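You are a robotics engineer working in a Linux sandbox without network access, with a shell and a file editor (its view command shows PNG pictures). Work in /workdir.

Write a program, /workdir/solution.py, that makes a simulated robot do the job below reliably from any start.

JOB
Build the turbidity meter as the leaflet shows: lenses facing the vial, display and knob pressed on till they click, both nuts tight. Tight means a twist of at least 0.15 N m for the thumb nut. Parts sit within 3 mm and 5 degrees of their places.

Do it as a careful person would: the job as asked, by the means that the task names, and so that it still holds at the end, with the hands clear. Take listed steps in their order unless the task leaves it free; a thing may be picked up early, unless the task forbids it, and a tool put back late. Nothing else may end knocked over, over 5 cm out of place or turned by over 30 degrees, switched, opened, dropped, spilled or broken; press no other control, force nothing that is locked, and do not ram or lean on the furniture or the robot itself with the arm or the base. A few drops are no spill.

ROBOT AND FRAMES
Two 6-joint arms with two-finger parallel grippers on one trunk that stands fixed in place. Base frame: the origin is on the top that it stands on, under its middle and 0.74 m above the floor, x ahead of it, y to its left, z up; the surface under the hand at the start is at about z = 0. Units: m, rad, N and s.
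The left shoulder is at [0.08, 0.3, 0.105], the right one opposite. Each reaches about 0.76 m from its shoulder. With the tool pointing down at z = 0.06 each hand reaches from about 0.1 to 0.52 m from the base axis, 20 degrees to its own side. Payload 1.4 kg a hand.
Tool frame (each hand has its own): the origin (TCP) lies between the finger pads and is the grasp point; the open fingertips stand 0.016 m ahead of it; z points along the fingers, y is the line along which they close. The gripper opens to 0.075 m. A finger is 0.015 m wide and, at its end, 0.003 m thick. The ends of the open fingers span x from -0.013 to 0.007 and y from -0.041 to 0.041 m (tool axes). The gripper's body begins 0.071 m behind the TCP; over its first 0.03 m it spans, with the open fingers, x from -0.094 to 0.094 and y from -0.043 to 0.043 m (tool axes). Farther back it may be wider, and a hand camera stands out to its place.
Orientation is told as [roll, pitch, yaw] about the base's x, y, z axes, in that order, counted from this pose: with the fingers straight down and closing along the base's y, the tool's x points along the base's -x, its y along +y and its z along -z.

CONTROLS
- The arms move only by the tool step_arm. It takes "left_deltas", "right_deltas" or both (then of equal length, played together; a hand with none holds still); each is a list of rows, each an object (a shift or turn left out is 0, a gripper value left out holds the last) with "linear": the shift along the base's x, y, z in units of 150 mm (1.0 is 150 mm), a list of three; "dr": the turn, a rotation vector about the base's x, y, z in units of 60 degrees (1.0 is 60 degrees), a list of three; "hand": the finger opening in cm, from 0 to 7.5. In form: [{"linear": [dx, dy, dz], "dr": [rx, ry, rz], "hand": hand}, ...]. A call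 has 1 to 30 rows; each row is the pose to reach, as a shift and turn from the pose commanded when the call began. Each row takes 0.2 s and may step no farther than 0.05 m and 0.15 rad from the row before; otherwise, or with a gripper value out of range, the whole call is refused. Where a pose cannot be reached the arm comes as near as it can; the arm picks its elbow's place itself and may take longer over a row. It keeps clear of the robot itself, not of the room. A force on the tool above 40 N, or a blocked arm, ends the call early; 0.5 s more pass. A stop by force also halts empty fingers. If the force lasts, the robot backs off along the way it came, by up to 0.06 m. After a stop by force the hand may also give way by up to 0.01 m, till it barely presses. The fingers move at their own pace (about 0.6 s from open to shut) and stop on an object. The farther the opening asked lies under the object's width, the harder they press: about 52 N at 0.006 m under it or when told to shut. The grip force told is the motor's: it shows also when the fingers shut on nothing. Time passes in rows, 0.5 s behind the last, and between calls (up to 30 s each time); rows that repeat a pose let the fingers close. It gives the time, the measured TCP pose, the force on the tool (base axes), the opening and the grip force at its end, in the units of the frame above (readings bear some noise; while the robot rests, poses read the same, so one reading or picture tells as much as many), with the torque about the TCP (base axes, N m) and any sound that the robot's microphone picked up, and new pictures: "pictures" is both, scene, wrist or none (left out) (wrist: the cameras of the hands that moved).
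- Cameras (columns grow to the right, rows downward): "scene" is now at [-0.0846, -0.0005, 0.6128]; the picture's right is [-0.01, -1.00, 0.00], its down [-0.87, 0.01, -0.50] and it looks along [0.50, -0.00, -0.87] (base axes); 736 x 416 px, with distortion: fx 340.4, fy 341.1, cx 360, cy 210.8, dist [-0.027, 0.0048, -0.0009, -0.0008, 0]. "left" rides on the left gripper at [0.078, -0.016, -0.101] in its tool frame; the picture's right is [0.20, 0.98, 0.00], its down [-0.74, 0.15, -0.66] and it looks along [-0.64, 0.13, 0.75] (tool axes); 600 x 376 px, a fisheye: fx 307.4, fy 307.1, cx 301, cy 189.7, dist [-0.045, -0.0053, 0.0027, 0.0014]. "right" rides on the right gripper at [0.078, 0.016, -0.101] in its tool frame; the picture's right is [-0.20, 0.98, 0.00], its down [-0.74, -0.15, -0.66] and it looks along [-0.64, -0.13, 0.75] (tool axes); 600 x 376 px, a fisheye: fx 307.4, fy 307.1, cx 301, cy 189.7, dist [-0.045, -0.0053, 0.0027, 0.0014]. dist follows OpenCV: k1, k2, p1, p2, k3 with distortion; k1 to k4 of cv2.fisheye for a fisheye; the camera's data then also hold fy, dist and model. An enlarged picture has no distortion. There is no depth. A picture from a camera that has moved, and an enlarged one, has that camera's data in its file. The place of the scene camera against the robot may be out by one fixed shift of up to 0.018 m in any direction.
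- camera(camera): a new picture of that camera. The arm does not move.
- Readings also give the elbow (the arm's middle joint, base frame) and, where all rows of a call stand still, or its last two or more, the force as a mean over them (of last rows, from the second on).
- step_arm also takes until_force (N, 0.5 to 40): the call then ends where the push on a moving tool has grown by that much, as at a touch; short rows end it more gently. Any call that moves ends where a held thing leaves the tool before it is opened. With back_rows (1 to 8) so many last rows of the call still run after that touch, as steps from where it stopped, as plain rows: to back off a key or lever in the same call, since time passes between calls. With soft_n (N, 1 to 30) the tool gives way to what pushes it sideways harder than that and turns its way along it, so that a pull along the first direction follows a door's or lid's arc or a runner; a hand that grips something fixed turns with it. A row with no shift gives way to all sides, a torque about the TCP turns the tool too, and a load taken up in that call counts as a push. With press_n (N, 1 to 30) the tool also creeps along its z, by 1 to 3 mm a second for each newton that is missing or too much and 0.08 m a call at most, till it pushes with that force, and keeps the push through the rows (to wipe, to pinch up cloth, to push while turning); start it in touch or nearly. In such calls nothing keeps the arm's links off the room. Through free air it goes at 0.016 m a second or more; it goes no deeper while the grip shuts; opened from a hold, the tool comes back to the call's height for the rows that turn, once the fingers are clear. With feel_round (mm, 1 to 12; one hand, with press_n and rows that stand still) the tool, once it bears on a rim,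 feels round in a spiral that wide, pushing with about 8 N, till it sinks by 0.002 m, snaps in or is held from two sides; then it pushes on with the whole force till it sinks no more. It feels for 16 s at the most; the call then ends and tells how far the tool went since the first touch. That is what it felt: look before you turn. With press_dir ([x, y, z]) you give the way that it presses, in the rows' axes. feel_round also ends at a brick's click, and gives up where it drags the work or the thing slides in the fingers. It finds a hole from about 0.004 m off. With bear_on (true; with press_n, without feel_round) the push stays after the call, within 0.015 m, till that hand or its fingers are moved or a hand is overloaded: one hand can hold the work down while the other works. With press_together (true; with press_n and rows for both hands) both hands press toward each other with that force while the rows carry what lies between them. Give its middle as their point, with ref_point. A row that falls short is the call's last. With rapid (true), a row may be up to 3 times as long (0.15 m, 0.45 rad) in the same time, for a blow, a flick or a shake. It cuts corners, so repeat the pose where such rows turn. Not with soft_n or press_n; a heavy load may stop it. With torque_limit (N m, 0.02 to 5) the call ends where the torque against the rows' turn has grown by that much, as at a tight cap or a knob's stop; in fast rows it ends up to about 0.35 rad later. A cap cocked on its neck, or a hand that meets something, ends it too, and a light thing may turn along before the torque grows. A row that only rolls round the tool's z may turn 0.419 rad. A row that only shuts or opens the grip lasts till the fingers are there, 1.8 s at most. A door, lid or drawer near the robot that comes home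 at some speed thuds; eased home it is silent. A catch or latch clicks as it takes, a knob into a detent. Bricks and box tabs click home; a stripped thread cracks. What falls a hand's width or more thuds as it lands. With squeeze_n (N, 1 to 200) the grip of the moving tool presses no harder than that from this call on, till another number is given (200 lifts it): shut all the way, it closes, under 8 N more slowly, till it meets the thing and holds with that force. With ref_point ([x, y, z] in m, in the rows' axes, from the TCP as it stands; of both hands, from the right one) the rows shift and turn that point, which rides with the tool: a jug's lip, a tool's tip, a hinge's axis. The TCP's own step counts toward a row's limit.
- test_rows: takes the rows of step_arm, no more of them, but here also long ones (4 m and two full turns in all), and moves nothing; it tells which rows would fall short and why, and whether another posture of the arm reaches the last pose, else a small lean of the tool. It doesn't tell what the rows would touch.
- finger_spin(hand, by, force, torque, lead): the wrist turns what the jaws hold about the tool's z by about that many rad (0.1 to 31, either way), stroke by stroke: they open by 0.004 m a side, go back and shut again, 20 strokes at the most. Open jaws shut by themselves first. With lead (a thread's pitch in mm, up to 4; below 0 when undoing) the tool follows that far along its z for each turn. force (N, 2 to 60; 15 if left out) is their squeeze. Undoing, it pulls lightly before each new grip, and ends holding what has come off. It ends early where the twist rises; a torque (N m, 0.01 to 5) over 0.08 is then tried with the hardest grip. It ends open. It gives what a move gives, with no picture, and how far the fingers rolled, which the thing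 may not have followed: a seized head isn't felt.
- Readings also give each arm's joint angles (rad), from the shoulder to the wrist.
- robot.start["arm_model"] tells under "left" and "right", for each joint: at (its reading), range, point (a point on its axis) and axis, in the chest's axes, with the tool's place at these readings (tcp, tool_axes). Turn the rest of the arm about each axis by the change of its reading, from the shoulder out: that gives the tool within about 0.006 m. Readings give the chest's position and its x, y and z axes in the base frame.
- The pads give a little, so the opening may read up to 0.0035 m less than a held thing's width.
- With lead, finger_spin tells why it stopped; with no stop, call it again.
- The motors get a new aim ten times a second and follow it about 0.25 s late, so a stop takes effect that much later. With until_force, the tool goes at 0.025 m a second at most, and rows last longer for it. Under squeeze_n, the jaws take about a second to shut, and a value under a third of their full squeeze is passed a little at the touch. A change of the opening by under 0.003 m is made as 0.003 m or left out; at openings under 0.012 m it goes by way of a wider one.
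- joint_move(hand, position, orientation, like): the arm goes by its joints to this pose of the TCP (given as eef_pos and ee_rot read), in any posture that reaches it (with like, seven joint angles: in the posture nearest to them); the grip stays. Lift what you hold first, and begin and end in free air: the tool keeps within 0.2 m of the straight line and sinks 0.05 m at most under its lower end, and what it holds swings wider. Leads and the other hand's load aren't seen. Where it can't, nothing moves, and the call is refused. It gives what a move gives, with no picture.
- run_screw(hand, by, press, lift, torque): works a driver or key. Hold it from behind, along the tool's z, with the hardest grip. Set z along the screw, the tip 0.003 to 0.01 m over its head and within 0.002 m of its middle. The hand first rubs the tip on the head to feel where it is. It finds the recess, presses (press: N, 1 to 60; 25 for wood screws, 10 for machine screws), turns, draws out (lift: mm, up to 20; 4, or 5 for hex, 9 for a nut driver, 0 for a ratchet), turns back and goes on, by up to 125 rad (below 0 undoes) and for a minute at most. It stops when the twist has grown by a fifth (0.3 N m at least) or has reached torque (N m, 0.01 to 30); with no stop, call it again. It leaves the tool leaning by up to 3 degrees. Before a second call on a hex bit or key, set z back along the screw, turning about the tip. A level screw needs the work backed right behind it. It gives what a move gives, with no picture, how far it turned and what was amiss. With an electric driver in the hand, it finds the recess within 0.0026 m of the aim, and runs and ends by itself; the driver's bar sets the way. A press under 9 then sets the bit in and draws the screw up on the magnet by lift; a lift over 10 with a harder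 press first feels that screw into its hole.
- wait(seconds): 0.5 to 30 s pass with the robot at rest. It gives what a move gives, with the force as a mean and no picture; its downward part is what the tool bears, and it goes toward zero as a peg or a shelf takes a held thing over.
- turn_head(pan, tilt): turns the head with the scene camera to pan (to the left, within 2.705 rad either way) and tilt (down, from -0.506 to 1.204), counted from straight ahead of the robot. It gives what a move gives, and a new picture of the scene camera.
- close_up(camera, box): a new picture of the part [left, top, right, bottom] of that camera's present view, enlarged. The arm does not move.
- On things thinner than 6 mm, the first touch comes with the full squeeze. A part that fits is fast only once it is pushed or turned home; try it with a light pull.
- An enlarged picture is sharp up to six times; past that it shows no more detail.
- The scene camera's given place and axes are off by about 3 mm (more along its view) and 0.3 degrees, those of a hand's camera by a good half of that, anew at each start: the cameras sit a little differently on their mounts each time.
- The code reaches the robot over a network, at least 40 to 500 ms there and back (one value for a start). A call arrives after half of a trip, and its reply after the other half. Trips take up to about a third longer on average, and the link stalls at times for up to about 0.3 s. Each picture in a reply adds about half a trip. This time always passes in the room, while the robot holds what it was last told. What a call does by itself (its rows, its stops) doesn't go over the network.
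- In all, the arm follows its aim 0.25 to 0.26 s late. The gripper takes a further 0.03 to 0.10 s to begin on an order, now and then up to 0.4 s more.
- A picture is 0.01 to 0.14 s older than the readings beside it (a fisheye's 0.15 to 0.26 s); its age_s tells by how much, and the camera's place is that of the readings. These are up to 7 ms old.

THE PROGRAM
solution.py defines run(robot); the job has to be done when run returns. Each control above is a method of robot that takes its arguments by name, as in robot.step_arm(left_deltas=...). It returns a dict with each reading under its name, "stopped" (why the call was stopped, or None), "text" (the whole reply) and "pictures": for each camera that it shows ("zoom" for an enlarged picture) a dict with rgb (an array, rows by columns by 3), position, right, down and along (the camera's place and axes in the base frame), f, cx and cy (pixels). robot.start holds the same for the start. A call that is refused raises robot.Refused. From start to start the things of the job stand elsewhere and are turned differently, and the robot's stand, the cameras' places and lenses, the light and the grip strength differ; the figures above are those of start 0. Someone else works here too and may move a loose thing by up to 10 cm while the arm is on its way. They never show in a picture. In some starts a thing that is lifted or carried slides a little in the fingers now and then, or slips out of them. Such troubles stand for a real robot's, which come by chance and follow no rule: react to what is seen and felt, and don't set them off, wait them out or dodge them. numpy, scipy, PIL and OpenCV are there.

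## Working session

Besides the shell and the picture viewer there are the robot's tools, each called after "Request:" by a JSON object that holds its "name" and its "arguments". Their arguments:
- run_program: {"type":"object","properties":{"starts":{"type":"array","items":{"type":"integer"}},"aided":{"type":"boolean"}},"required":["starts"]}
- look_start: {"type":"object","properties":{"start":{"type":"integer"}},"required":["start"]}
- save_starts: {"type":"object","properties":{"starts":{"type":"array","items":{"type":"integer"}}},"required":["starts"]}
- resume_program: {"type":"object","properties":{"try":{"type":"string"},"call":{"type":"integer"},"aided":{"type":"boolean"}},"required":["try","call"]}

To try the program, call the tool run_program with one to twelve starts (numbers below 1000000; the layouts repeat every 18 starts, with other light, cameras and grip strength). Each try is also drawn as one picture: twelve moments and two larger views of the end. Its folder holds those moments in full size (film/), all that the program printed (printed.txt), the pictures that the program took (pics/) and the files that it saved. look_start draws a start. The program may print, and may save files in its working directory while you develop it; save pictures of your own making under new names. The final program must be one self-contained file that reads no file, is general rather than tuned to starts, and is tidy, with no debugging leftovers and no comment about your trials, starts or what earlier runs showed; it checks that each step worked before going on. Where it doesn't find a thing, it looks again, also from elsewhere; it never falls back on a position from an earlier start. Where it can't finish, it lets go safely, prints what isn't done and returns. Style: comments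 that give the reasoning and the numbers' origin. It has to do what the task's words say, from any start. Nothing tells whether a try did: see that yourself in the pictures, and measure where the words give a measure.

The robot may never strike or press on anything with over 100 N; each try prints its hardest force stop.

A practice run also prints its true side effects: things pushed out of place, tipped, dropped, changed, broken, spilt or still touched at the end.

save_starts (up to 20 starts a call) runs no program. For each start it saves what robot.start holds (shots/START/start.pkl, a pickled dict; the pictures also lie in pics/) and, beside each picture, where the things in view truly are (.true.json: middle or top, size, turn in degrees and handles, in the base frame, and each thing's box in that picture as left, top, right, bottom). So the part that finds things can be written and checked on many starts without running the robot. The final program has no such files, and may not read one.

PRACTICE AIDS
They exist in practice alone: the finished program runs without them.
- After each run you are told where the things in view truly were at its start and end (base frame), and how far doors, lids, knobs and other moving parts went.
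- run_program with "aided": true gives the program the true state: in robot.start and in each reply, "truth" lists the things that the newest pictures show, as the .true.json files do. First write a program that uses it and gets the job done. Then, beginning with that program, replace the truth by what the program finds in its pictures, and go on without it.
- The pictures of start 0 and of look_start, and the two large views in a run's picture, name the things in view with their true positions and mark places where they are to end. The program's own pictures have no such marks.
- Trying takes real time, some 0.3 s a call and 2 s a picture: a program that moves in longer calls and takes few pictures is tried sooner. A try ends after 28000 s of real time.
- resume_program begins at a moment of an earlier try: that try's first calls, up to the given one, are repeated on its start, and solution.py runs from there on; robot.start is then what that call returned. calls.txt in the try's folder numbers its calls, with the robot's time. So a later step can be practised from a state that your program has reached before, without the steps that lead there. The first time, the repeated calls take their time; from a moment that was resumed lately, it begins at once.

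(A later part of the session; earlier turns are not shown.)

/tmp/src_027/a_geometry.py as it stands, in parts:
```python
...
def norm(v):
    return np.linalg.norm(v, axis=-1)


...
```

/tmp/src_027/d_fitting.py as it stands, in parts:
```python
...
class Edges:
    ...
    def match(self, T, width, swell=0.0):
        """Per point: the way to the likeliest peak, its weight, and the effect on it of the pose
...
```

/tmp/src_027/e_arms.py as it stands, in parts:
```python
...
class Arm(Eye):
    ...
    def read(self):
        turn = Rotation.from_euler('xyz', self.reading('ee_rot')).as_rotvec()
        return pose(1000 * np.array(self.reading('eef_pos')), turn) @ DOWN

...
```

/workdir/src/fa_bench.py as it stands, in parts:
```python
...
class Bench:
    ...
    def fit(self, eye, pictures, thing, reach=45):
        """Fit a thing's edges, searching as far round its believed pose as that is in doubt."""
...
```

```bash
cd /workdir; for s in 1 7 12 15; do echo "--- $s"; grep -E "DROPPED|EXAMINED|=====|TROUBLE|TRUTH" runs/030_start$s/log.txt | awk '/TRUTH/{if(p)print "      truth z", $5, "tilt", $NF; next} {p=/DROPPED|EXAMINED/; print}' | cut -c1-90 | awk '{printf "%s%s", ($0 ~ /truth z/ ? " |" : "\n"), $0}' | sed 's/  */ /g' | grep -vE "===== (block|battery|board|cover)" | uniq -c | sed 's/^ *1 //' | head -75; done
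```

```text
--- 1

DROPPED lamp [230. 170. 0.] | truth z 0.01] tilt 90
EXAMINED lamp 4 [271.22 226.73] 56 | truth z 0.01] tilt 90
===== lamp left width 8.25 pitch 0 cost 4.0 spot
===== lamp right width 8.25 pitch 39 cost 0.0 turn
EXAMINED lamp 0 [201.45 -28.92] -61 | truth z 0.017] tilt 0
===== lamp right width 20 pitch 0 cost 1.4 
DROPPED beam [370. 270. 0.] | truth z 0.004] tilt 90
EXAMINED beam 2 [349.49 343.78] -19 | truth z 0.004] tilt 90
===== beam left width 20.0 pitch 0 cost 4.0 spot
===== beam left width 20.0 pitch 42 cost 0.0 turn
EXAMINED beam 0 [258.88 -28.81] -61 | truth z 0.017] tilt 0
===== beam left width 20 pitch 0 cost 1.5 
DROPPED scatter [270. 310. 0.] | truth z 0.004] tilt 90
EXAMINED scatter 2 [281.39 302.79] 159 | truth z 0.004] tilt 90
===== scatter left width 20.0 pitch 0 cost 4.0 spot
TROUBLE the left arm was stopped on its way: stopped in row 11 (left hand): the held thing
EXAMINED scatter 2 [279.87 207.69] 116 | truth z 0.004] tilt 90
===== scatter left width 20.0 pitch 42 cost 1.4 turn
EXAMINED scatter 0 [230.67 149.98] 120 | truth z 0.017] tilt 0
===== scatter left width 20 pitch 0 cost 1.3 
TROUBLE the battery is not where it was
DROPPED display [310. 270. 0.] | truth z 0.007] tilt 180
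EXAMINED display 5 [373.48 322.3 ] -76 | truth z 0.007] tilt 180
===== display left width 34.0 pitch 37 cost 2.0 turn
EXAMINED display 2 [260.85 148.22] -91 | truth z 0.015] tilt 90
===== display left width 34.00000000000001 pitch 0 cost 4.0 spot
===== display right width 34.00000000000001 pitch 38 cost 0.0 turn
TROUBLE the display stands the other way round
===== display right width 34.00000000000001 pitch 0 cost 4.0 spot
===== display right width 34.00000000000001 pitch 37 cost 0.0 turn
TROUBLE the display stands the other way round
===== display right width 34.00000000000001 pitch 0 cost 4.0 spot
TROUBLE the display stands the other way round
===== display right width 34.00000000000001 pitch 38 cost 0.0 turn
TROUBLE the display stands the other way round
===== display right width 34.00000000000001 pitch 0 cost 4.5 spot
TROUBLE the display stands the other way round
===== display right width 34.00000000000001 pitch 39 cost 0.0 turn
TROUBLE the display stands the other way round
===== display right width 34.00000000000001 pitch 0 cost 4.0 spot
===== display right width 34.00000000000001 pitch 37 cost 0.5 turn
TROUBLE the display stands the other way round
===== display right width 34.00000000000001 pitch 0 cost 4.0 spot
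===== display right width 34.00000000000001 pitch 38 cost 0.5 turn
TROUBLE the display stands the other way round
===== display right width 34.00000000000001 pitch 0 cost 4.0 spot
===== display right width 34.00000000000001 pitch 39 cost 0.5 turn
EXAMINED display 0 [228.69 -0.09] 119 | truth z 0.007] tilt 0
===== display left width 30 pitch 0 cost 0.2 
===== nut right width 24 pitch 0 cost 0.3 
EXAMINED nut 0 [ 357.27 -180.71] 0 | truth z 0.06] tilt 0 | truth z 0.009] tilt 0
===== nut right width 24 pitch 10 cost 3.6 
TROUBLE the right arm was stopped on its way: stopped in row 4 (right hand): the held thin
EXAMINED nut 0 [ 357.04 -181.32] 0 | truth z 0.06] tilt 0 | truth z 0.009] tilt 0
===== nut right width 24 pitch 10 cost 3.6 
TROUBLE the right arm was stopped on its way: stopped in row 5 (right hand): the held thin
TROUBLE the nut is nowhere to be seen
EXAMINED nut 0 [ 282.21 -565.8 ] 0 | truth z 0.06] tilt 0 | truth z 0.011] tilt 54
===== nut right width 24 pitch 10 cost 3.6 
TROUBLE the nut is not where it was
TROUBLE the nut is nowhere to be seen
EXAMINED nut 0 [ 272.9 -565.22] 0 | truth z 0.06] tilt 0 | truth z 0.011] tilt 54
===== nut right width 24 pitch 10 cost 3.6 
TROUBLE the nut is not where it was
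--- 7

DROPPED lamp [230. -30. 0.] | truth z 0.004] tilt 90
EXAMINED lamp 2 [278.81 -12.37] 43 | truth z 0.004] tilt 90
===== lamp left width 20.0 pitch 0 cost 4.0 spot
===== lamp left width 20.0 pitch 42 cost 0.0 turn
EXAMINED lamp 0 [258.22 -2.86] -60 | truth z 0.017] tilt 0
===== lamp left width 20 pitch 0 cost 1.5 
DROPPED beam [210. -30. 0.] | truth z 0.01] tilt 90
EXAMINED beam 4 [ 190.93 -127.43] 78 | truth z 0.01] tilt 90
===== beam right width 8.25 pitch 0 cost 4.2 spot
===== beam left width 8.25 pitch 39 cost 0.1 turn
EXAMINED beam 0 [229.89 0.41] -149 | truth z 0.017] tilt 0
===== beam left width 20 pitch 0 cost 1.4 
DROPPED scatter [190. -30. 0.] | truth z 0.004] tilt 90
EXAMINED scatter 2 [200.43 19.92] -125 | truth z 0.004] tilt 90
===== scatter right width 20.0 pitch 42 cost 0.3 turn
EXAMINED scatter 0 [204.37 -1.17] 30 | truth z 0.017] tilt 0
===== scatter left width 8.1 pitch 0 cost 5.0 
DROPPED display [250. -30. 0.] | truth z 0.007] tilt 0
EXAMINED display 4 [423.21 -37.42] -26 | truth z 0.007] tilt 0
===== display right width 30.000000000000004 pitch 10 cost 5.0 spot
TROUBLE the display is not where it was
EXAMINED display 4 [419.97 -34.51] -26 | truth z 0.007] tilt 0
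===== display right width 30.000000000000004 pitch 0 cost 5.4 spot
TROUBLE the display is not where it was
EXAMINED display 0 [ 158.79 -119.63] 45 | truth z 0.007] tilt 0
===== display left width 30 pitch 0 cost 1.9 
===== nut left width 24 pitch 0 cost 0.0 
TROUBLE the nut is not tight
DROPPED nut [230. -10. 0.] | truth z 0.012] tilt 90 | truth z 0.06] tilt 0
EXAMINED nut 0 [331.85 293.97] 0 | truth z 0.012] tilt 90 | truth z 0.06] tilt 0
===== nut left width 24 pitch 0 cost 0.4 
TROUBLE the nut is not where it was
EXAMINED nut 2 [336.38 297.66] 0 | truth z 0.012] tilt 90 | truth z 0.06] tilt 0
===== nut left width 23.9 pitch 39 cost 0.2 turn
TROUBLE the nut is not where it was
EXAMINED nut 0 [332.19 293.89] 8 | truth z 0.012] tilt 90 | truth z 0.06] tilt 0
===== nut left width 24 pitch 0 cost 1.4 
TROUBLE the nut is not where it was
EXAMINED nut 0 [332.26 293.91] 6 | truth z 0.012] tilt 90 | truth z 0.06] tilt 0
===== nut left width 24 pitch 0 cost 1.8 
TROUBLE the nut is not where it was
EXAMINED nut 0 [332.35 293.96] 4 | truth z 0.012] tilt 90 | truth z 0.06] tilt 0
===== nut left width 24 pitch 0 cost 1.8 
TROUBLE the nut is not where it was
EXAMINED nut 0 [332.54 293.92] 7 | truth z 0.012] tilt 90 | truth z 0.06] tilt 0
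===== nut left width 24 pitch 0 cost 2.3 
TROUBLE the nut is not where it was
EXAMINED nut 0 [332.49 293.91] -2 | truth z 0.012] tilt 90 | truth z 0.06] tilt 0
===== nut left width 24 pitch 0 cost 1.8 
TROUBLE the nut is not where it was
EXAMINED nut 2 [336.95 297.68] 0 | truth z 0.012] tilt 90 | truth z 0.06] tilt 0
===== nut left width 23.9 pitch 39 cost 0.6 turn
TROUBLE the nut is not where it was
EXAMINED nut 0 [332.64 293.85] 7 | truth z 0.012] tilt 90 | truth z 0.06] tilt 0
===== nut left width 24 pitch 10 cost 2.7 
TROUBLE the nut is not where it was
EXAMINED nut 2 [337.03 297.61] 0 | truth z 0.012] tilt 90 | truth z 0.06] tilt 0
===== nut left width 23.9 pitch 39 cost 0.7 turn
TROUBLE the nut is not where it was
EXAMINED nut 0 [332.66 294. ] 1 | truth z 0.012] tilt 90 | truth z 0.06] tilt 0
===== nut left width 24 pitch 10 cost 2.7 
TROUBLE the nut is not where it was
EXAMINED nut 2 [337.04 297.61] 0 | truth z 0.012] tilt 90 | truth z 0.06] tilt 0
===== nut left width 23.9 pitch 39 cost 1.1 turn
TROUBLE the nut is not where it was
--- 12

DROPPED lamp [370. 230. 0.] | truth z 0.01] tilt 90
EXAMINED lamp 3 [418.8 206.23] -29 | truth z 0.01] tilt 90
===== lamp left width 8.25 pitch 20 cost 6.2 spot
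===== lamp left width 8.25 pitch 37 cost 0.5 turn
EXAMINED lamp 0 [263.42 -2.52] -3 | truth z 0.017] tilt 0
===== lamp left width 20 pitch 0 cost 1.5 
DROPPED beam [370. 230. 0.] | truth z 0.004] tilt 90
EXAMINED beam 2 [417.18 134.98] 118 | truth z 0.004] tilt 90
===== beam left width 20.0 pitch 42 cost 0.0 turn
EXAMINED beam 2 [271.95 5.66] 30 | truth z 0.004] tilt 90
===== beam left width 20.0 pitch 0 cost 4.0 spot
===== beam right width 20.0 pitch 42 cost 0.0 turn
EXAMINED beam 0 [225.32 151.19] -90 | truth z 0.017] tilt 0
===== beam left width 20 pitch 0 cost 1.5 
DROPPED scatter [370. 230. 0.] | truth z 0.01] tilt 90
EXAMINED scatter 4 [281.35 258.05] -20 | truth z 0.01] tilt 90
TROUBLE no hand can take the scatter to its seat
EXAMINED scatter 4 [281.47 258.19] -20 | truth z 0.01] tilt 90
TROUBLE no hand can take the scatter to its seat
EXAMINED scatter 4 [281.52 258.19] -20 | truth z 0.01] tilt 90
TROUBLE no hand can take the scatter to its seat
--- 15

TROUBLE the block is not where it was
DROPPED lamp [270. 290. 0.] | truth z 0.004] tilt 90
EXAMINED lamp 2 [253.17 389.8 ] -124 | truth z 0.004] tilt 90
===== lamp left width 20.0 pitch 0 cost 4.2 spot
===== lamp right width 20.0 pitch 42 cost 0.0 turn
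EXAMINED lamp 2 [234.73 0.15] -29 | truth z 0.004] tilt 90
===== lamp left width 20.0 pitch 0 cost 4.0 spot
===== lamp left width 20.0 pitch 42 cost 0.0 turn
EXAMINED lamp 2 [198.9 -40. ] -120 | truth z 0.004] tilt 90
===== lamp left width 20.0 pitch 0 cost 4.0 spot
===== lamp left width 20.0 pitch 42 cost 0.0 turn
EXAMINED lamp 0 [204.72 -27.88] 150 | truth z 0.017] tilt 0
===== lamp right width 20 pitch 0 cost 1.5 
DROPPED beam [210. 30. 0.] | truth z 0.004] tilt 90
EXAMINED beam 1 [215.54 -26.9 ] -73 | truth z 0.004] tilt 90
===== beam left width 20.0 pitch 0 cost 4.0 spot
===== beam left width 20.0 pitch 42 cost 0.0 turn
EXAMINED beam 0 [200.89 -31.77] -59 | truth z 0.017] tilt 0
===== beam right width 20 pitch 0 cost 1.4 
DROPPED scatter [270. 270. 0.] | truth z 0.017] tilt 0
EXAMINED scatter 0 [272.82 215.31] -90 | truth z 0.017] tilt 0
===== scatter left width 8.1 pitch 0 cost 5.2 
DROPPED display [370. 30. 0.] | truth z 0.007] tilt 180
EXAMINED display 5 [431.7 138.42] 155 | truth z 0.007] tilt 180
===== display left width 34.0 pitch 0 cost 4.0 spot
===== display left width 34.0 pitch 42 cost 0.0 turn
EXAMINED display 1 [201.46 -31.28] -149 | truth z 0.015] tilt 90
===== display left width 34.0 pitch 0 cost 4.0 spot
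===== display left width 34.0 pitch 37 cost 0.0 turn
EXAMINED display 0 [199.09 -31.21] 0 | truth z 0.007] tilt 0
===== display right width 30 pitch 0 cost 0.2 
===== nut right width 24 pitch 0 cost 0.0 
DROPPED nut [310. 10. 0.] | truth z 0.012] tilt 90 | truth z 0.06] tilt 0
EXAMINED nut 1 [379.33 -97.54] -143 | truth z 0.012] tilt 90 | truth z 0.06] tilt 0
===== nut right width 23.9 pitch 0 cost 4.0 spot
===== nut left width 23.9 pitch 38 cost 0.0 turn
EXAMINED nut 0 [201.13 -60.21] 0 | truth z 0.009] tilt 0 | truth z 0.06] tilt 0
===== nut right width 24 pitch 0 cost 0.1 
TROUBLE the right hand was stopped
DROPPED vial [ 370. -310. 0.] | truth z 0.013] tilt 90
      3 TROUBLE the vial is nowhere to be seen
```

```bash
cd /workdir; f=runs/030_start7/log.txt; n=$(grep -n "nut is not tight" $f | cut -d: -f1); sed -n "$((n-400)),$((n+120))p" $f | grep -E "STROKE|WRENCH|SEATED|RANGE|TROUBLE|DIP|TRUTH" | cut -c1-170 | tail -32; echo; f=runs/030_start15/log.txt; n=$(grep -n "right hand was stopped" $f | cut -d: -f1); sed -n "$((n-14)),$((n+3))p" $f | cut -c1-220; sed -n "$((n-300)),$((n+300))p" $f | grep -E "STROKE|WRENCH|SEATED|RANGE|TROUBLE|DIP|TRUTH" | cut -c1-150 | head -40
```

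```text
  DIP [-0.02  0.76  6.53  0.59  0.21  0.11] aim [-0.41 -1.91 -0.1 ] gate 13 beyond 4.9 F [0.4, -0.2, 4.1]
   SEATED nut [-0.11  0.34  0.69 -0.36  0.14  0.02] 0.76
  RANGE left 0 4.19
   SEATED nut [-0.08  0.27  0.55 -0.08  0.19  0.03] 0.76
  STROKE 0.67 [ 1.1   0.83  0.41  0.41  0.02 -0.  ] [-0.11, -0.05, 0.02] None
  STROKE 1.33 [-0.1   0.47 -1.22 -0.22  0.29 -0.  ] [-0.06, -0.11, 0.08] None
  STROKE 2.0 [ 0.51  0.88 -0.67 -0.05  0.52  0.  ] [-0.06, -0.19, 0.07] None
  STROKE 2.66 [-0.59  0.35 -0.1  -0.06  0.15 -0.  ] [-0.04, -0.17, 0.08] None
  STROKE 3.33 [ 0.29  1.24 -0.95  0.34  0.37  0.  ] [-0.01, -0.01, 0.01] None
  STROKE 4.0 [ 0.99  1.58 -0.5   0.17  0.15 -0.  ] [-0.06, -0.06, 0.02] None
  STROKE 4.66 [ 0.89  1.43 -1.15  0.58  0.33 -0.  ] [-0.03, 0.04, 0.04] None
  STROKE 5.33 [ 0.31  1.24 -2.07  0.48  0.4   0.  ] [-0.06, -0.1, 0.05] None
  STROKE 5.99 [ 0.03  0.55 -1.96  0.22  0.36  0.  ] [-0.08, -0.07, 0.03] None
  STROKE 6.07 [ 0.52  0.78 -0.26  0.36  0.08  0.  ] [0.04, -0.01, -0.02] stopped in row 3 (left hand): the torque grew by the amount asked; the commanded pose is now the 
  WRENCH 7 [0.04, -0.09, -0.02] [-0.2, -0.6, -0.3] stopped in row 10 (left hand): the torque grew by the amount asked; the commanded pose is now the measured one
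   SEATED nut [-0.16 -0.13  4.98  0.01  0.14 -0.01] 0.63
TROUBLE the nut is not tight
  RANGE left 10 3.99
   SEATED nut [-0.04 -0.16 -4.48 -0.17  0.18 -0.  ] 0.72
  STROKE 6.15 [ 1.5  -0.41 -0.45 -0.43 -0.04  0.  ] [-0.02, 0.02, -0.03] stopped in row 3 (left hand): the torque grew by the amount asked; the commanded pose is now the 
  WRENCH 1 [0.06, 0.16, -0.01] [0.8, -0.8, -0.9] stopped in row 4 (left hand): the torque grew by the amount asked; the commanded pose is now the measured one
   SEATED nut [-1.35 -0.51  4.15 -0.07 -0.36  0.01] 0.69
   TRUTH nut [0.142, 0.038, 0.009] in chassis [ 135.3 -158.4    9. ] foot -0.0 yaw -125.0 tilt 0
   TRUTH nut [0.296, 0.267, 0.06] in chassis [-91.   -0.4  60. ] foot 51.0 yaw -99.0 tilt 0
   TRUTH nut [0.21, -0.016, 0.012] in chassis [190.4 -91.3  12. ] foot 3.0 yaw 132.0 tilt 90
   TRUTH nut [0.296, 0.267, 0.06] in chassis [-91.   -0.4  60. ] foot 51.0 yaw -99.0 tilt 0
   TRUTH nut [0.21, -0.016, 0.012] in chassis [190.4 -91.3  12. ] foot 3.0 yaw 132.0 tilt 90
   TRUTH nut [0.296, 0.267, 0.06] in chassis [-91.   -0.4  60. ] foot 51.0 yaw -99.0 tilt 0
TROUBLE the nut is not where it was
   TRUTH nut [0.21, -0.016, 0.012] in chassis [190.4 -91.3  12. ] foot 3.0 yaw 132.0 tilt 90
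   TRUTH nut [0.296, 0.267, 0.06] in chassis [-91.   -0.4  60. ] foot 51.0 yaw -99.0 tilt 0
TROUBLE the nut is not where it was

  STROKE 4.43 [-2.75  1.76 -0.04 -0.26  3.3   0.  ] [0.06, 0.03, 0.05] None
#1222 t=2079 step r n=1 [  51.1 -142.8   78.7] F [-0.2  0.1  0.1] Tz 0.0 w 33.7 0.1  
#1223 t=2083 step r n=16 [  56.6 -151.9   78.3] F [-0.1  1.   1. ] Tz -0.04 w 33.7 0.1  
#1224 t=2084 step r n=2 [  54.9 -150.7   78.6] F [0.3 0.6 0.5] Tz -0.03 w 33.7 0.1  
#1225 t=2085 step r n=2 [  55.3 -150.7   78.4] F [-0.5 -0.7  0.6] Tz 0.02 w 33.7 0.1  
#1226 t=2086 step r n=2 [  55.3 -150.7   78.4] F [-0.1 -0.6  0. ] Tz -0.02 w 33.7 0.1  
#1227 t=2088 step r n=1 [  55.3 -150.3   78.2] F [0.1 0.3 0.8] Tz 0.03 w 23.7 10.6 {'squeeze_n': 12} 
#1228 t=2093 step r n=16 [  51.  -141.6   80.3] F [-0.5 -0.7 -1.9] Tz 0.0 w 23.3 10.5 {'torque_limit': 0.1} 
  STROKE 4.75 [-2.11  1.97  0.9  -3.43  7.75 -0.  ] [0.15, -0.12, 0.0] None
#1229 t=2094 step r n=1 [  50.3 -142.3   80.3] F [ 1.8  0.6 -0.1] Tz 0.0 w 34.4 0.0  
#1230 t=2098 step r n=17 [  54.  -152.6   79.9] F [ 0.7 -1.7 -1.8] Tz -0.03 w 34.4 0.0  
#1231 t=2099 step r n=2 [  53.8 -152.7   78. ] F [-0.4 -0.2 -0.1] Tz -0.03 w 34.4 0.1  
      TEXT right hand out of reach, approached as far as the arm can: row 1 (row 1: the arm would meet the robot's body; short by 0.003 m and 0.07 rad)
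      KEYS {'right hand out of reach, approached as far as the arm can': "row 1 (row 1: the arm would meet the robot's body; short by 0.003 m and 0.07 rad)"}
TROUBLE the right hand was stopped
#1232 t=2101 step r n=7 [  54.2 -150.2  130.3] F [-0.4  0.8 -0.9] Tz 0.03 w 34.4 0.1  
   TEST right 15 right hand would fall short: row 15 (row 15: the arm would meet the robot's body; short by 0.006 m and 0.0 rad; no clear posture reaches the last pose from here; it does with the tool turned by [-0.14
#1236 t=2104 step r n=4 [  56.5 -149.3  108.2] F [-0.6  1.1  1.1] Tz -0.03 w 34.4 0.1  
  STROKE 5.33 [ 0.76 -0.43 -1.16  0.29  0.09 -0.  ] [-0.04, -0.08, 0.06] None
  STROKE 6.0 [ 1.27 -1.08 -0.7  -0.15 -0.21  0.  ] [-0.02, -0.07, 0.0] None
  STROKE 6.08 [ 0.66  0.82  0.25  0.46 -0.4   0.  ] [-0.01, 0.01, -0.09] stopped in row 5 (right hand): the torque grew by the amount asked; the comma
  WRENCH 11 [0.0, -0.07, -0.01] [1.0, -0.1, 0.1] stopped in row 14 (right hand): the torque grew by the amount asked; the commanded pose is now the me
   SEATED nut [ 1.23  0.32  0.97 -0.58  0.12  0.  ] 0.74
   TRUTH nut [0.19, -0.304, 0.009] in chassis [  66.3 -152.9    9. ] foot 0.0 yaw -86.0 tilt 0
   TRUTH nut [0.23, -0.155, 0.06] in chassis [90.6 -0.5 60. ] foot 51.0 yaw -95.0 tilt 0
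   TRUTH nut [0.382, -0.098, 0.012] in chassis [235.8  72.   12. ] foot 3.0 yaw -48.0 tilt 90
   TRUTH nut [0.23, -0.155, 0.06] in chassis [90.6 -0.5 60. ] foot 51.0 yaw -95.0 tilt 0
   TRUTH nut [0.382, -0.098, 0.012] in chassis [235.8  72.   12. ] foot 3.0 yaw -48.0 tilt 90
   TRUTH nut [0.23, -0.155, 0.06] in chassis [90.6 -0.5 60. ] foot 51.0 yaw -95.0 tilt 0
   TRUTH nut [0.203, -0.062, 0.009] in chassis [54.  89.1  9. ] foot 0.0 yaw -9.0 tilt 0
   TRUTH nut [0.23, -0.155, 0.06] in chassis [90.6 -0.5 60. ] foot 51.0 yaw -95.0 tilt 0
  DIP [ 0.89 -4.51 12.32  0.44  0.03 -0.02] aim [ 0. -5.  0.] gate 13 beyond 7.7 F [0.1, 1.0, 9.1]
  DIP [-0.73  1.68  6.67  0.23  0.2  -0.08] aim [-0.89 -0.49  0.02] gate 13 beyond 4.8 F [-1.7, -1.0, 4.3]
   SEATED nut [-0.18  0.17  0.55  0.01  0.1   0.01] 0.81
  RANGE right 10 1.99
   SEATED nut [-0.79  0.28  0.53 -0.05 -0.15  0.01] 0.83
  STROKE 0.32 [ 0.58  0.4   0.01  0.32  0.14 -0.  ] [0.01, -0.06, 0.05] None
  STROKE 0.63 [-0.32  0.59 -0.39  0.51  0.44  0.  ] [0.04, 0.0, 0.02] None
  STROKE 0.95 [ 0.08  0.1  -0.78  0.41  0.22 -0.  ] [0.01, -0.06, 0.08] None
  STROKE 1.26 [-0.4   0.46  0.25  0.22  0.75  0.  ] [0.02, -0.02, 0.03] None
  STROKE 1.58 [-0.94  0.87 -0.43  0.44  0.67 -0.  ] [0.04, 0.01, 0.04] None
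  STROKE 1.9 [-0.86  0.5  -0.2   0.51  0.44 -0.  ] [0.04, -0.04, 0.05] None
  STROKE 2.21 [-1.51  0.85 -0.47  0.34  1.01 -0.  ] [0.04, -0.05, 0.04] None
  STROKE 2.53 [-0.79  0.75  0.16  0.46  0.89  0.  ] [0.0, -0.02, 0.02] None
  STROKE 2.85 [-0.69  0.9  -0.15  0.63  1.42  0.  ] [0.02, -0.08, 0.04] None
  STROKE 3.16 [-0.5   0.45 -0.17 -0.02  1.93  0.  ] [0.07, -0.04, 0.05] None
  STROKE 3.48 [-1.4   1.63 -0.15 -0.26  2.36 -0.  ] [0.11, -0.05, 0.05] None
  STROKE 3.8 [-1.46  1.84 -0.37  0.19  2.06  0.  ] [-0.01, -0.02, 0.01] None
  STROKE 4.11 [-2.11  2.15  0.02  0.13  3.24  0.  ] [0.08, -0.02, 0.02] None
  STROKE 4.43 [-2.75  1.76 -0.04 -0.26  3.3   0.  ] [0.06, 0.03, 0.05] None
  STROKE 4.75 [-2.11  1.97  0.9  -3.43  7.75 -0.  ] [0.15, -0.12, 0.0] None
TROUBLE the right hand was stopped
  RANGE right 10 1.99
   SEATED nut [-1.05  0.4  -3.89 -0.03 -0.09  0.  ] 0.78
  STROKE 5.07 [-0.2   0.23 -1.35 -0.2  -0.5  -0.  ] [0.01, 0.03, 0.02] None
  STROKE 5.38 [-1.4   0.26 -1.43 -0.66 -0.58  0.  ] [0.03, -0.02, 0.02] None
  STROKE 5.7 [-0.51  0.58 -0.62 -0.09 -0.96 -0.  ] [0.01, -0.03, 0.02] None
  STROKE 6.01 [-1.45  0.37 -1.23 -0.61 -0.45  0.  ] [-0.01, 0.09, 0.04] None
```

```bash
cd /workdir; f=runs/030_start1/log.txt; n=$(grep -n "EXAMINED nut" $f | head -1 | cut -d: -f1); sed -n "$((n-90)),$((n+80))p" $f | grep -vE "^   fit|JUDGE|WAYS" | cut -c1-200 | tail -62; for s in 1 7 12 15; do grep CONFIRM runs/030_start$s/log.txt | tail -n +15 | grep -v NO | awk '{printf "%s/%s/%s:%s ", substr($2,1,4),substr($3,1,1),$5,$NF}'; echo; done
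```

```text
#1270 t=1993 step r n=1 [ 349.7 -188.9   90. ] F [-0.2 -0.4 -0.1] Tz 0.0 w 7.9 0.1  
#1271 t=1994 step r n=5 [ 349.8 -188.6  129.7] F [-0.5 -0.1 -0.5] Tz -0.01 w 7.9 0.0  
CHECKPOINT 9 call 1272
#1273 t=2002 step r n=30 [  79.1 -683.3  220. ] F [ 0.6 -1.5  1.4] Tz 0.02 w 7.9 0.1  
#1274 t=2004 step r n=5 [ -30.1 -683.7  220.1] F [-0.6 -1.4  0.5] Tz 0.0 w 7.9 0.1  
LEAFLET 0.99 [533.22  15.48  -0.  ]
  CONFIRM nut scene posture 0 [ 356.52 -180.48] -1 1.73 
#1277 t=2015 step r n=30 [ 385.  -264.6  208.9] F [2.  0.1 0.9] Tz -0.04 w 74.7 0.1  
#1278 t=2017 step r n=9 [ 351.2 -180.1   90.2] F [-1.  -0.6  0.7] Tz 0.0 w 74.7 0.1  
  CONFIRM nut right posture 0 [ 357.01 -181.08] 0 1.7 
EXAMINED nut 0 [ 357.27 -180.71] 0
   TRUTH nut [0.259, 0.07, 0.06] in chassis [-90.7   0.1  60. ] foot 51.0 yaw 37.0 tilt 0
   TRUTH nut [0.355, -0.18, 0.009] in chassis [-155.5  259.9    9. ] foot 0.0 yaw -81.0 tilt 0
#1306 t=2033 step r n=30 [ 167.8 -657.8  216.4] F [-0.5  1.8 -0.2] Tz 0.01 w 74.7 0.0  
#1307 t=2036 step r n=9 [ -28.6 -681.9  222.2] F [-0.4 -1.   1.7] Tz 0.02 w 74.7 0.0  
===== nut right width 24 pitch 10 cost 3.6 
#1329 t=2050 step r n=30 [ 384.4 -238.9  212.2] F [1.3 0.7 2.1] Tz 0.01 w 35.7 0.0  
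#1330 t=2052 step r n=10 [ 354.6 -179.2   59.4] F [ 0.5 -0.2  0.1] Tz -0.01 w 35.7 0.1  
#1332 t=2054 step r n=3 [ 354.1 -177.3   37.5] F [-0.7  0.1 -0.5] Tz 0.0 w 35.7 0.1  
#1333 t=2055 step r n=2 [ 354.  -177.    37.6] F [ 0.2 -0.9  0. ] Tz 0.01 w 35.7 0.1  
#1334 t=2056 step r n=2 [ 353.3 -177.8   37.9] F [-0.4  0.4  0.3] Tz 0.01 w 35.7 0.0  
#1336 t=2058 step r n=3 [ 353.8 -177.5   24.1] F [-0.2 -0.7  0.8] Tz -0.05 w 35.7 0.0  
#1337 t=2059 step r n=1 [ 353.4 -177.7   22.6] F [0.4 0.6 0.9] Tz 0.02 w 22.6 54.5 {'squeeze_n': 200} 
#1338 t=2060 step r n=2 [ 353.1 -177.7   28.3] F [ 1.4  0.4 -1.7] Tz 0.02 w 22.6 55.0  
#1341 t=2062 step r n=24 [ 345.8 -166.    99.4] F [-0.4 -0.1  0.2] Tz 0.03 w 0.0 42.8  stopped in row 4 (right hand): the held thing left the tool; the commanded pose is now the measured one
      TEXT stopped in row 4 (right hand): the held thing left the tool; the commanded pose is now the measured one
      KEYS {'stopped in row 4 (right hand)': 'the held thing left the tool; the commanded pose is now the measured one'}
TROUBLE the right arm was stopped on its way: stopped in row 4 (right hand): the held thing left the tool; the commanded pose is now the measured one
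#1342 t=2063 step r n=1 [ 346.1 -166.5   99.3] F [0.6 0.2 0.5] Tz -0.01 w 7.9 0.1  
#1343 t=2065 step r n=5 [ 346.5 -167.   126.5] F [-0.4  0.4 -0.5] Tz 0.02 w 7.9 0.0  
#1344 t=2072 step r n=30 [ 154.1 -664.8  216.1] F [ 0.9 -1.2  1.2] Tz 0.02 w 7.9 0.0  
#1345 t=2074 step r n=8 [ -29.7 -681.6  220.5] F [-0.4 -0.6  0.3] Tz 0.0 w 7.9 0.0  
LEAFLET 0.99 [533.22  15.48   0.  ]
  CONFIRM nut scene posture 0 [ 356.45 -181.55] 0 1.74 
#1348 t=2086 step r n=30 [ 388.3 -266.1  208.1] F [2.6 0.9 2.2] Tz -0.01 w 74.7 0.0  
#1349 t=2089 step r n=9 [ 353.5 -179.9   92.3] F [0.4 0.5 0.4] Tz 0.01 w 74.7 0.1  
  CONFIRM nut right posture 0 [ 356.63 -181.25] 0 1.71 
EXAMINED nut 0 [ 357.04 -181.32] 0
   TRUTH nut [0.259, 0.07, 0.06] in chassis [-90.7   0.1  60. ] foot 51.0 yaw 37.0 tilt 0
   TRUTH nut [0.355, -0.18, 0.009] in chassis [-155.5  259.9    9. ] foot 0.0 yaw -68.0 tilt 0
#1377 t=2103 step r n=30 [ 165.9 -655.2  217.6] F [ 1.5 -0.4  1. ] Tz 0.05 w 74.7 0.0  
#1378 t=2106 step r n=9 [ -28.1 -681.3  221.7] F [ 0.1  2.4 -1.9] Tz -0.02 w 74.7 0.0  
===== nut right width 24 pitch 10 cost 3.6 
#1400 t=2120 step r n=30 [ 359.3 -184.1  195. ] F [ 1.1 -0.5  1.7] Tz 0.0 w 35.7 0.1  
#1401 t=2121 step r n=6 [ 357.9 -182.6   64.6] F [0.7 0.1 1.1] Tz 0.01 w 35.7 0.0  
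#1403 t=2123 step r n=3 [ 356.6 -180.8   41. ] F [ 0.2  0.4 -0.4] Tz 0.01 w 35.7 0.1  
#1404 t=2124 step r n=2 [ 356.4 -180.8   39.9] F [-1.  -0.9 -1.1] Tz -0.04 w 35.7 0.2  
#1405 t=2125 step r n=2 [ 358.4 -181.    42.4] F [-1.9 -0.2 -0.2] Tz 0.0 w 35.7 0.1  
#1407 t=2127 step r n=4 [ 357.4 -180.6   29.1] F [-0.4  0.5  0.6] Tz -0.01 w 35.7 0.0  
#1408 t=2128 step r n=2 [ 357.  -181.    25.6] F [ 0.4 -0.6  0.6] Tz 0.0 w 35.7 0.1  
#1409 t=2129 step r n=1 [ 357.2 -181.3   25.3] F [1.3 0.1 1.9] Tz -0.04 w 22.8 55.5 {'squeeze_n': 200} 
#1410 t=2130 step r n=2 [ 354.1 -181.5   30.3] F [-0.4 -0.4 -0.9] Tz -0.02 w 22.8 55.2  
#1413 t=2132 step r n=21 [ 342.3 -146.8  105.1] F [ 1.9 -0.3 -1. ] Tz 0.02 w 0.0 42.4  stopped in row 5 (right hand): the held thing left the tool; the commanded pose is now the measured one
      TEXT stopped in row 5 (right hand): the held thing left the tool; the commanded pose is now the measured one
      KEYS {'stopped in row 5 (right hand)': 'the held thing left the tool; the commanded pose is now the measured one'}
TROUBLE the right arm was stopped on its way: stopped in row 5 (right hand): the held thing left the tool; the commanded pose is now the measured one
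#1414 t=2133 step r n=1 [ 342.9 -147.   104.8] F [ 0.8  0.5 -0.7] Tz 0.02 w 7.9 0.0  
#1415 t=2135 step r n=5 [ 343.4 -146.9  131.7] F [ 0.6  0.3 -0.3] Tz 0.01 w 7.9 0.0  
#1416 t=2142 step r n=30 [  89.4 -680.   220.8] F [ 0.9 -2.6  2.2] Tz -0.05 w 7.9 0.1  
#1417 t=2143 step r n=5 [ -29.  -680.5  221.7] F [-0.4 -1.   0.3] Tz 0.02 w 7.9 0.0  
LEAFLET 0.99 [533.22  15.48   0.  ]
knob/s/0:1.89 lamp/s/4:1.82 lamp/l/4:1.61 lamp/r/0:1.8 beam/s/2:1.91 beam/l/2:1.82 beam/r/0:1.74 scat/s/2:1.89 scat/l/2:1.89 scat/s/2:1.92 scat/l/2:1.81 scat/l/0:1.8 batt/s/0:1.6 disp/s/5:1.87 disp/l/5:1.86 disp/l/2:1.73 disp/l/0:1.71 nut/s/0:1.73 nut/r/0:1.7 nut/s/0:1.74 nut/r/0:1.71 nut/r/0:1.39 nut/r/0:1.35 
nut/s/0:1.72 knob/s/0:1.91 vial/s/0:1.55 nut/l/0:1.46 lamp/s/2:1.91 lamp/r/2:1.84 lamp/r/0:1.75 beam/s/4:1.83 beam/r/4:1.74 beam/l/0:1.63 scat/s/2:1.88 scat/l/2:1.78 scat/l/0:1.56 disp/l/4:1.47 disp/l/4:1.43 disp/l/0:1.81 disp/r/0:1.74 nut/s/0:1.59 nut/s/2:1.57 nut/s/0:1.55 nut/s/0:1.59 nut/s/0:1.59 nut/s/0:1.57 nut/s/0:1.58 nut/s/2:1.56 nut/s/0:1.57 nut/s/2:1.56 nut/s/0:1.6 nut/s/2:1.56 
nut/s/0:1.83 nut/s/0:1.77 knob/s/0:1.83 vial/s/0:1.54 lamp/s/3:1.92 lamp/l/3:1.84 lamp/l/0:1.84 beam/s/2:1.84 beam/l/2:1.79 beam/l/2:1.83 beam/l/0:1.72 scat/s/4:1.67 scat/l/4:1.78 scat/s/4:1.67 scat/l/4:1.75 scat/s/4:1.67 scat/l/4:1.78 
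lamp/s/0:1.9 beam/s/0:1.85 scat/s/0:1.87 nut/s/0:1.76 nut/s/0:1.7 knob/s/0:1.9 batt/s/0:1.75 bloc/s/0:1.88 lamp/s/2:1.8 lamp/l/2:1.82 lamp/s/2:1.89 lamp/l/2:1.85 lamp/r/2:1.85 lamp/r/0:1.67 beam/s/1:1.55 beam/r/1:1.61 beam/r/0:1.71 scat/s/0:1.88 scat/l/0:1.8 disp/s/5:1.9 disp/l/5:1.86 disp/r/1:1.69 disp/r/0:1.82 nut/s/1:1.69 nut/r/1:1.51 nut/r/0:1.69 
```

```bash
cd /workdir; f=runs/030_start15/log.txt; n=$(grep -n "===== lamp right width 20.0 pitch 42" $f | head -1 | cut -d: -f1); sed -n "$((n+8)),$((n+50))p" $f | grep -vE "JUDGE|WAYS|fit[0-9]* (block|chassis|cover|board|battery|hood|display|nut|knob|beam|scatter) " | cut -c1-150 | head -30;  f=runs/030_start1/log.txt; grep -E -A3 "^#(1337|1409) " $f | cut -c1-170; grep -h "squeeze_n': 200" runs/027_*/log.txt | grep -oE "w 2[1-4]\.[0-9]" | sort | uniq -c | tr '\n' ' '; grep -A25 "DROPPED vial" runs/030_start15/log.txt | cut -c1-130; ls runs/030_start15/pics | tail -3
```

```text
#170 t=320 step r n=2 [228.7  35.9  49.9] F [-0.3  1.6 -0.5] Tz -0.04 w 32.2 0.1  
#171 t=321 step r n=2 [227.1  36.4  49.9] F [ 0.4 -0.1 -1.4] Tz -0.03 w 32.2 0.1  
   fit113 lamp2 q=0.78 n=260 d [ 0.43 -0.19  0.35  0.22 -0.04  0.07] sd [0.24 0.1  0.7  0.22 0.18 0.21] 0.0s
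   fit114 lamp2 q=0.43 n=241 d [ 0.79 -0.35  0.55  0.37 -0.32  0.23] sd [0.24 0.1  0.7  0.25 0.21 0.24] 0.0s
#173 t=323 step r n=6 [226.2  37.1  14.5] F [ 0.7 -0.1  0.7] Tz 0.0 w 32.2 0.1  
#174 t=324 step r n=2 [227.2  36.4  11.3] F [-1.1 -0.1 -0.2] Tz 0.02 w 32.2 0.1  
#175 t=325 step r n=1 [227.5  36.9  11.4] F [ 0.3  0.8 -0.4] Tz 0.03 w 18.9 56.6 {'squeeze_n': 200} 
#176 t=326 step r n=2 [226.3  34.   15.5] F [-0.5  0.4 -0.8] Tz 0.02 w 18.9 56.3  
#178 t=332 step r n=27 [228.8  -6.8  46. ] F [ 0.6 -0.2  0.8] Tz -0.01 w 18.9 56.0  
   fit117 lamp q=0.78 n=181 d [-0.25 -0.38 -0.2   0.49 -0.03  0.47] sd [0.28 0.15 0.39 0.29 0.23 0.33] 0.1s
   fit118 lamp q=0.84 n=107 d [ 3.93 -0.7   5.18  0.51 11.28  0.56] sd [0.59 0.19 0.97 0.31 0.26 0.37] 0.3s
#181 t=334 step r n=3 [227.9  -6.3  42.8] F [-0.2  0.7  0. ] Tz 0.0 w 18.9 55.8  
#182 t=335 step r n=2 [227.7  -6.6  43.3] F [-0.6  0.6  0.1] Tz 0.04 w 18.9 56.3  
#183 t=336 step r n=4 [228.1  -6.2  38.4] F [-0.6 -0.6  0.3] Tz -0.02 w 18.9 56.0  
#184 t=337 step r n=1 [227.8  -6.9  37.3] F [1.  0.2 0.7] Tz 0.01 w 25.9 0.1  
#185 t=338 step r n=4 [227.8  -7.9  58.4] F [-0.4 -0.3 -0.8] Tz -0.03 w 25.9 0.0  
   fit119 lamp q=0.26 n=161 d [-4.37  0.36 -2.21  0.66  0.1  -0.17] sd [0.56 0.13 0.76 0.44 0.29 0.69] 0.1s
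#188 t=346 step r n=30 [ 400.3 -435.1  217.6] F [ 2.4 -0.4  1.7] Tz -0.01 w 25.9 0.1  
#189 t=351 step r n=24 [ -28.5 -681.6  220. ] F [-0.3  3.6 -2.5] Tz 0.04 w 25.9 0.1  
LEAFLET 0.99 [ 527.17 -214.64    0.  ]
   fit120 lamp q=0.22 n=154 d [ 3.77  2.65  0.09  0.02  0.04 -2.27] sd [0.34 0.09 0.63 0.15 0.17 0.89] 0.1s
   fit121 lamp q=0.16 n=215 d [ 0.84 -2.67 -0.05  0.02  0.02 -2.68] sd [0.35 0.13 0.63 0.14 0.16 1.13] 0.1s
   fit122 lamp1 q=0.27 n=222 d [ 0.68 -1.94 -0.01  0.02  0.02 -9.26] sd [0.35 0.14 0.64 0.15 0.17 0.73] 0.1s
   fit123 lamp1 q=0.24 n=242 d [ 0.66 -1.98 -0.01  0.02  0.02 -9.25] sd [0.35 0.14 0.64 0.15 0.17 0.76] 0.1s
   fit124 lamp2 q=0.94 n=238 d [ 0.47  0.51  0.06 -0.01  0.02 -0.7 ] sd [0.33 0.05 0.62 0.14 0.17 0.29] 0.1s
   fit125 lamp2 q=0.54 n=260 d [ 0.37  0.54  0.04 -0.    0.01 -0.76] sd [0.34 0.06 0.63 0.15 0.17 0.33] 0.0s
   fit126 lamp3 q=0.16 n=236 d [ 5.59 -0.98  0.07 -0.03 -0.01  8.92] sd [0.39 0.11 0.63 0.15 0.17 1.04] 0.1s
   fit127 lamp3 q=0.13 n=200 d [-0.45 -1.6   0.03 -0.02 -0.    7.12] sd [0.37 0.16 0.64 0.15 0.17 1.25] 0.1s
   fit128 lamp4 q=0.16 n=215 d [ 0.72 -4.2   0.02 -0.03 -0.01 12.16] sd [0.36 0.16 0.64 0.15 0.17 0.84] 0.1s
   fit129 lamp4 q=0.12 n=188 d [ 1.42 -3.99  0.   -0.01 -0.    3.14] sd [0.36 0.16 0.64 0.15 0.17 1.17] 0.1s
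#1337 t=2059 step r n=1 [ 353.4 -177.7   22.6] F [0.4 0.6 0.9] Tz 0.02 w 22.6 54.5 {'squeeze_n': 200} 
#1338 t=2060 step r n=2 [ 353.1 -177.7   28.3] F [ 1.4  0.4 -1.7] Tz 0.02 w 22.6 55.0  
   fit668 nut q=0.68 n=98 d [ 0.25 -0.08 -0.25  0.05  0.16  0.01] sd [0.29 0.12 0.39 0.41 0.53 0.69] 0.0s
   fit669 nut q=0.68 n=99 d [ 0.99  0.03 -1.25  0.16  0.34  0.05] sd [0.6  0.17 0.83 0.51 0.75 0.99] 0.2s
--
#1409 t=2129 step r n=1 [ 357.2 -181.3   25.3] F [1.3 0.1 1.9] Tz -0.04 w 22.8 55.5 {'squeeze_n': 200} 
#1410 t=2130 step r n=2 [ 354.1 -181.5   30.3] F [-0.4 -0.4 -0.9] Tz -0.02 w 22.8 55.2  
   fit681 nut q=0.61 n=103 d [-0.19  0.03 -0.18 -0.02 -0.08 -0.  ] sd [0.3  0.13 0.39 0.43 0.6  0.69] 0.0s
   fit682 nut q=0.60 n=103 d [-0.11  0.06 -0.44  0.04 -0.52  0.02] sd [0.62 0.17 0.84 0.54 0.95 0.98] 0.2s
      1 w 22.0       9 w 22.2      11 w 22.3       6 w 22.4       9 w 22.6       5 w 22.7       6 w 22.8       3 w 22.9 DROPPED vial [ 370. -310.    0.]
   TRUTH vial [0.37, -0.314, 0.013] in chassis [ 251.  -140.5   13. ] foot -18.0 yaw -163.0 tilt 90
CHECKPOINT 10 call 1305
LEAFLET 0.98 [ 527.19 -211.25   -0.  ]
   fit648 vial q=0.19 n=244 d [-0.67  2.92  0.01  0.   -0.01  0.  ] sd [0.46 0.16 0.45 0.14 0.15 5.01] 0.0s
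   JUDGE vial vial 0.71 0.19
   JUDGE vial vial1 0.5
   JUDGE vial vial2 0.15
  CONFIRM vial scene posture 0 [487.63 -18.34] 0 0.9 NO
   fit649 vial q=0.19 n=245 d [-1.11  0.72 -0.02 -0.   -0.01 -0.  ] sd [0.43 0.19 0.43 0.14 0.15 5.01] 0.0s
   JUDGE vial vial 0.69 0.19
   JUDGE vial vial1 0.48
   JUDGE vial vial2 0.13
  CONFIRM vial scene posture 0 [ 489.3  -117.32] 0 0.88 NO
   fit650 vial q=0.14 n=245 d [ 0.22 -6.45 -0.03  0.   -0.01 -0.  ] sd [0.48 0.29 0.48 0.14 0.14 5.01] 0.0s
   JUDGE vial vial 0.67 0.14
   JUDGE vial vial1 0.49
   JUDGE vial vial2 0.16
  CONFIRM vial scene posture 0 [ 489.78 -275.53] 0 0.82 NO
   fit651 vial q=0.17 n=248 d [-0.34  7.32 -0.06 -0.01  0.01  0.06] sd [0.57 0.37 0.55 0.14 0.15 5.01] 0.0s
   JUDGE vial vial 0.62 0.17
   JUDGE vial vial1 0.36
   JUDGE vial vial2 -0.04
  CONFIRM vial scene posture 0 [ 491.45 -380.6 ] 0 0.79 NO
#1311 t=2223 step l n=28 [454.  299.8 221.4] F [-2.8  0.  -1.6] Tz 0.04 w 30.3 0.0  
#1312 t=2229 step r n=28 [ 450.6 -300.4  220.3] F [-1.1  1.5 -0.9] Tz 0.0 w 38.9 0.0  
963_right.png
964_zoom.json
964_zoom.png
```

```bash
cd /workdir; cat > dev/slid.py <<'E'
import re,glob,sys,numpy as np
for run in sys.argv[1:]:
  for f in sorted(glob.glob(f'/workdir/runs/{run}_start*/log.txt')):
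    L=open(f).read().split('\n'); out=[]
    P=lambda l: re.match(r'   fit(\d+) (\w+) q=([\d.]+) n=(\d+) d \[(.*?)\] sd \[(.*?)\]',l)
    for a,b,c in zip(L,L[1:],L[2:]):
        A,B=P(a),P(b)
        if A and B and A[2]==B[2] and A[2]!='group' and 'WAYS' not in c:
            d=np.array(B[5].split(),float); qa,qb=float(A[3]),float(B[3])
            if qb>qa+0.045 and qb>0.5 and (np.linalg.norm(d[[0,2]])>1.5 or abs(d[4])>2): out.append(f"{A[2]}#{B[1]} {qa}/{A[4]}>{qb}/{B[4]} [{d[0]:.1f} {d[2]:.1f} {d[4]:.0f}]")
    if out: print(f.split('/')[3],'; '.join(out))
E
python3 dev/slid.py 027 030 | cut -c1-900; grep -n "vial" runs/030_start15/log.txt | grep -E "CONFIRM" | awk '{print $4,$6,$7,$8,$9,$11,$12}' | tr '\n' ';' | cut -c1-1800; cd runs/030_start15; ls pics/*scene.png | tail -3
```

```text
027_start20 hood#271 0.77/120>0.83/137 [0.4 0.3 3]
027_start26 battery#114 0.57/132>0.77/132 [-1.7 0.7 -3]; hood#243 0.72/124>0.84/138 [0.1 0.8 3]
027_start28 vial#217 0.58/201>0.78/200 [-0.6 -1.7 0]
027_start29 beam#77 0.77/128>0.87/105 [-1.8 0.3 -0]
027_start30 block#44 0.79/260>0.86/260 [-2.2 3.6 -7]; display#151 0.9/260>0.95/260 [-0.3 3.8 -1]; cover#184 0.38/242>0.84/250 [2.6 7.9 0]; cover#187 0.52/250>0.83/250 [0.0 5.9 -1]
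027_start31 battery#184 0.7/132>0.76/132 [-1.9 0.6 -4]
027_start33 battery#121 0.68/133>0.73/131 [-0.9 0.2 -3]
027_start34 battery#147 0.59/128>0.72/129 [-1.0 0.8 -4]
027_start35 battery#140 0.61/133>0.85/120 [-1.4 0.3 -3]
030_start1 beam#223 0.78/200>0.83/188 [2.4 4.9 9]
030_start12 beam#194 0.8/212>0.88/175 [2.3 4.9 8]; beam#236 0.8/211>0.85/184 [2.9 4.2 9]
030_start15 lamp#118 0.78/181>0.84/107 [3.9 5.2 11]; lamp#174 0.79/178>0.88/189 [2.1 4.4 9]; lamp#219 0.77/171>0.85/129 [2.2 4.5 8]
030_start7 nut#134 0.29/101>0.68/124 [0.3 -1.7 -0]; lamp#137 0.68/173>0.81/180 [1.1 4.9 7]; nut#238 0.22/102>0.66/122 [1.0 -1.5 -0]; scatter#333 0.7/201>0.8/188 [0.3 5.9 7]
scene 0 [480.9 -9.79] 0 NO ;scene 0 [ 482.09 -109.03] 0.83 NO;scene 0 [359.93 -52.67] 0 NO ;scene 0 [ 474.45 -153.21] 1.43 ;scene 0 [487.63 -18.34] 0 NO ;scene 0 [ 489.3 -117.32] 0.88 NO;scene 0 [ 489.78 -275.53] 0.82 NO;scene 0 [ 491.45 -380.6 0 0.79;scene 0 [ 489.3 -380.6] 0.86 NO;scene 0 [487.63 -16.19] 0 NO ;scene 0 [ 487.63 -117.8 0 0.91;scene 0 [ 489.3 -262.16] 0.88 NO;left 2 [382.72 70.85] 0 NO ;left 0 [480.92 -0.93] 0 NO ;left 1 [ 356.45 -261.66] 0.93 NO;left 1 [ 233.56 -134.47] 0.88 NO;left 0 [459.17 -88.83] 0 NO ;left 0 [455.35 1.89] 0 NO ;left 2 [221.18 74.93] 0 NO ;left 0 [454.87 -41.34] 0 NO ;left 0 [479.22 37.19] 0 NO ;left 0 [122.32 475.96] 0 NO ;right 0 [481.16 -30.3 ] 0.99 NO;right 0 [ 481.16 -247.58] 0.88 NO;right 0 [ 481.16 -286.26] 0.87 NO;right 0 [ 481.16 -310.38] 0.85 NO;right 0 [450.34 -34.1 ] 0.95 NO;right 0 [ 454.64 -249.13] 0.81 NO;right 1 [ 342.13 -333.22] 0.74 NO;right 0 [ 478.7 -319.07] 0.89 NO;right 0 [477.03 -69.05] 0 NO ;right 1 [ 341.64 -336.02] 0.94 NO;right 0 [ 479.18 -281.81] 0.9 NO;right 0 [ 461.62 -291.98] 0.93 NO;right 0 [ 461.62 -387.44] 0.84 NO;right 0 [460.01 -74.38] 0 NO ;right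 0 [ 339.23 -328.28] 0 NO;right 0 [ 449.87 -403.89] 0.82 NO;right 0 [ 447.72 -310.26] 0.84 NO;scene 0 [487.65 -18.32] 0 NO ;scene 0 [ 489.32 -117.31] 0.89 NO;scene 0 [ 489.8 -275.52] 0.81 NO;scene 0 [ 491.47 -380.59] 0.79 NO;scene 0 [ 489.32 -380.59] 0.9 NO;scene 0 [487.65 -16.17] 0 NO ;scene 0 [ 489.32 -117.78] 0.89 NO;scene 0 [ 489.32 -131.16] 0.78 NO;left 2 [384. 72.02] 0 NO ;left 0 [478.14 0.59] 0 NO ;left 0 [ 344.36 -239.49] 0 NO;left 1 [ 235.41 -136.3 -106 0.8;left 0 [457.14 -88.71] 0 NO ;left 0 [455.46 -0.13] 0 NO ;left 2 [221.24 78.9 ] 0.75 NO;left 0 [454.99 -43.36] 0 NO ;left 0 [478.34 35.73] 0 NO ;left 2 [300.19 197.08] 0 NO ;left 1 [107.66 498.
pics/869_scene.png
pics/900_scene.png
pics/932_scene.png
```

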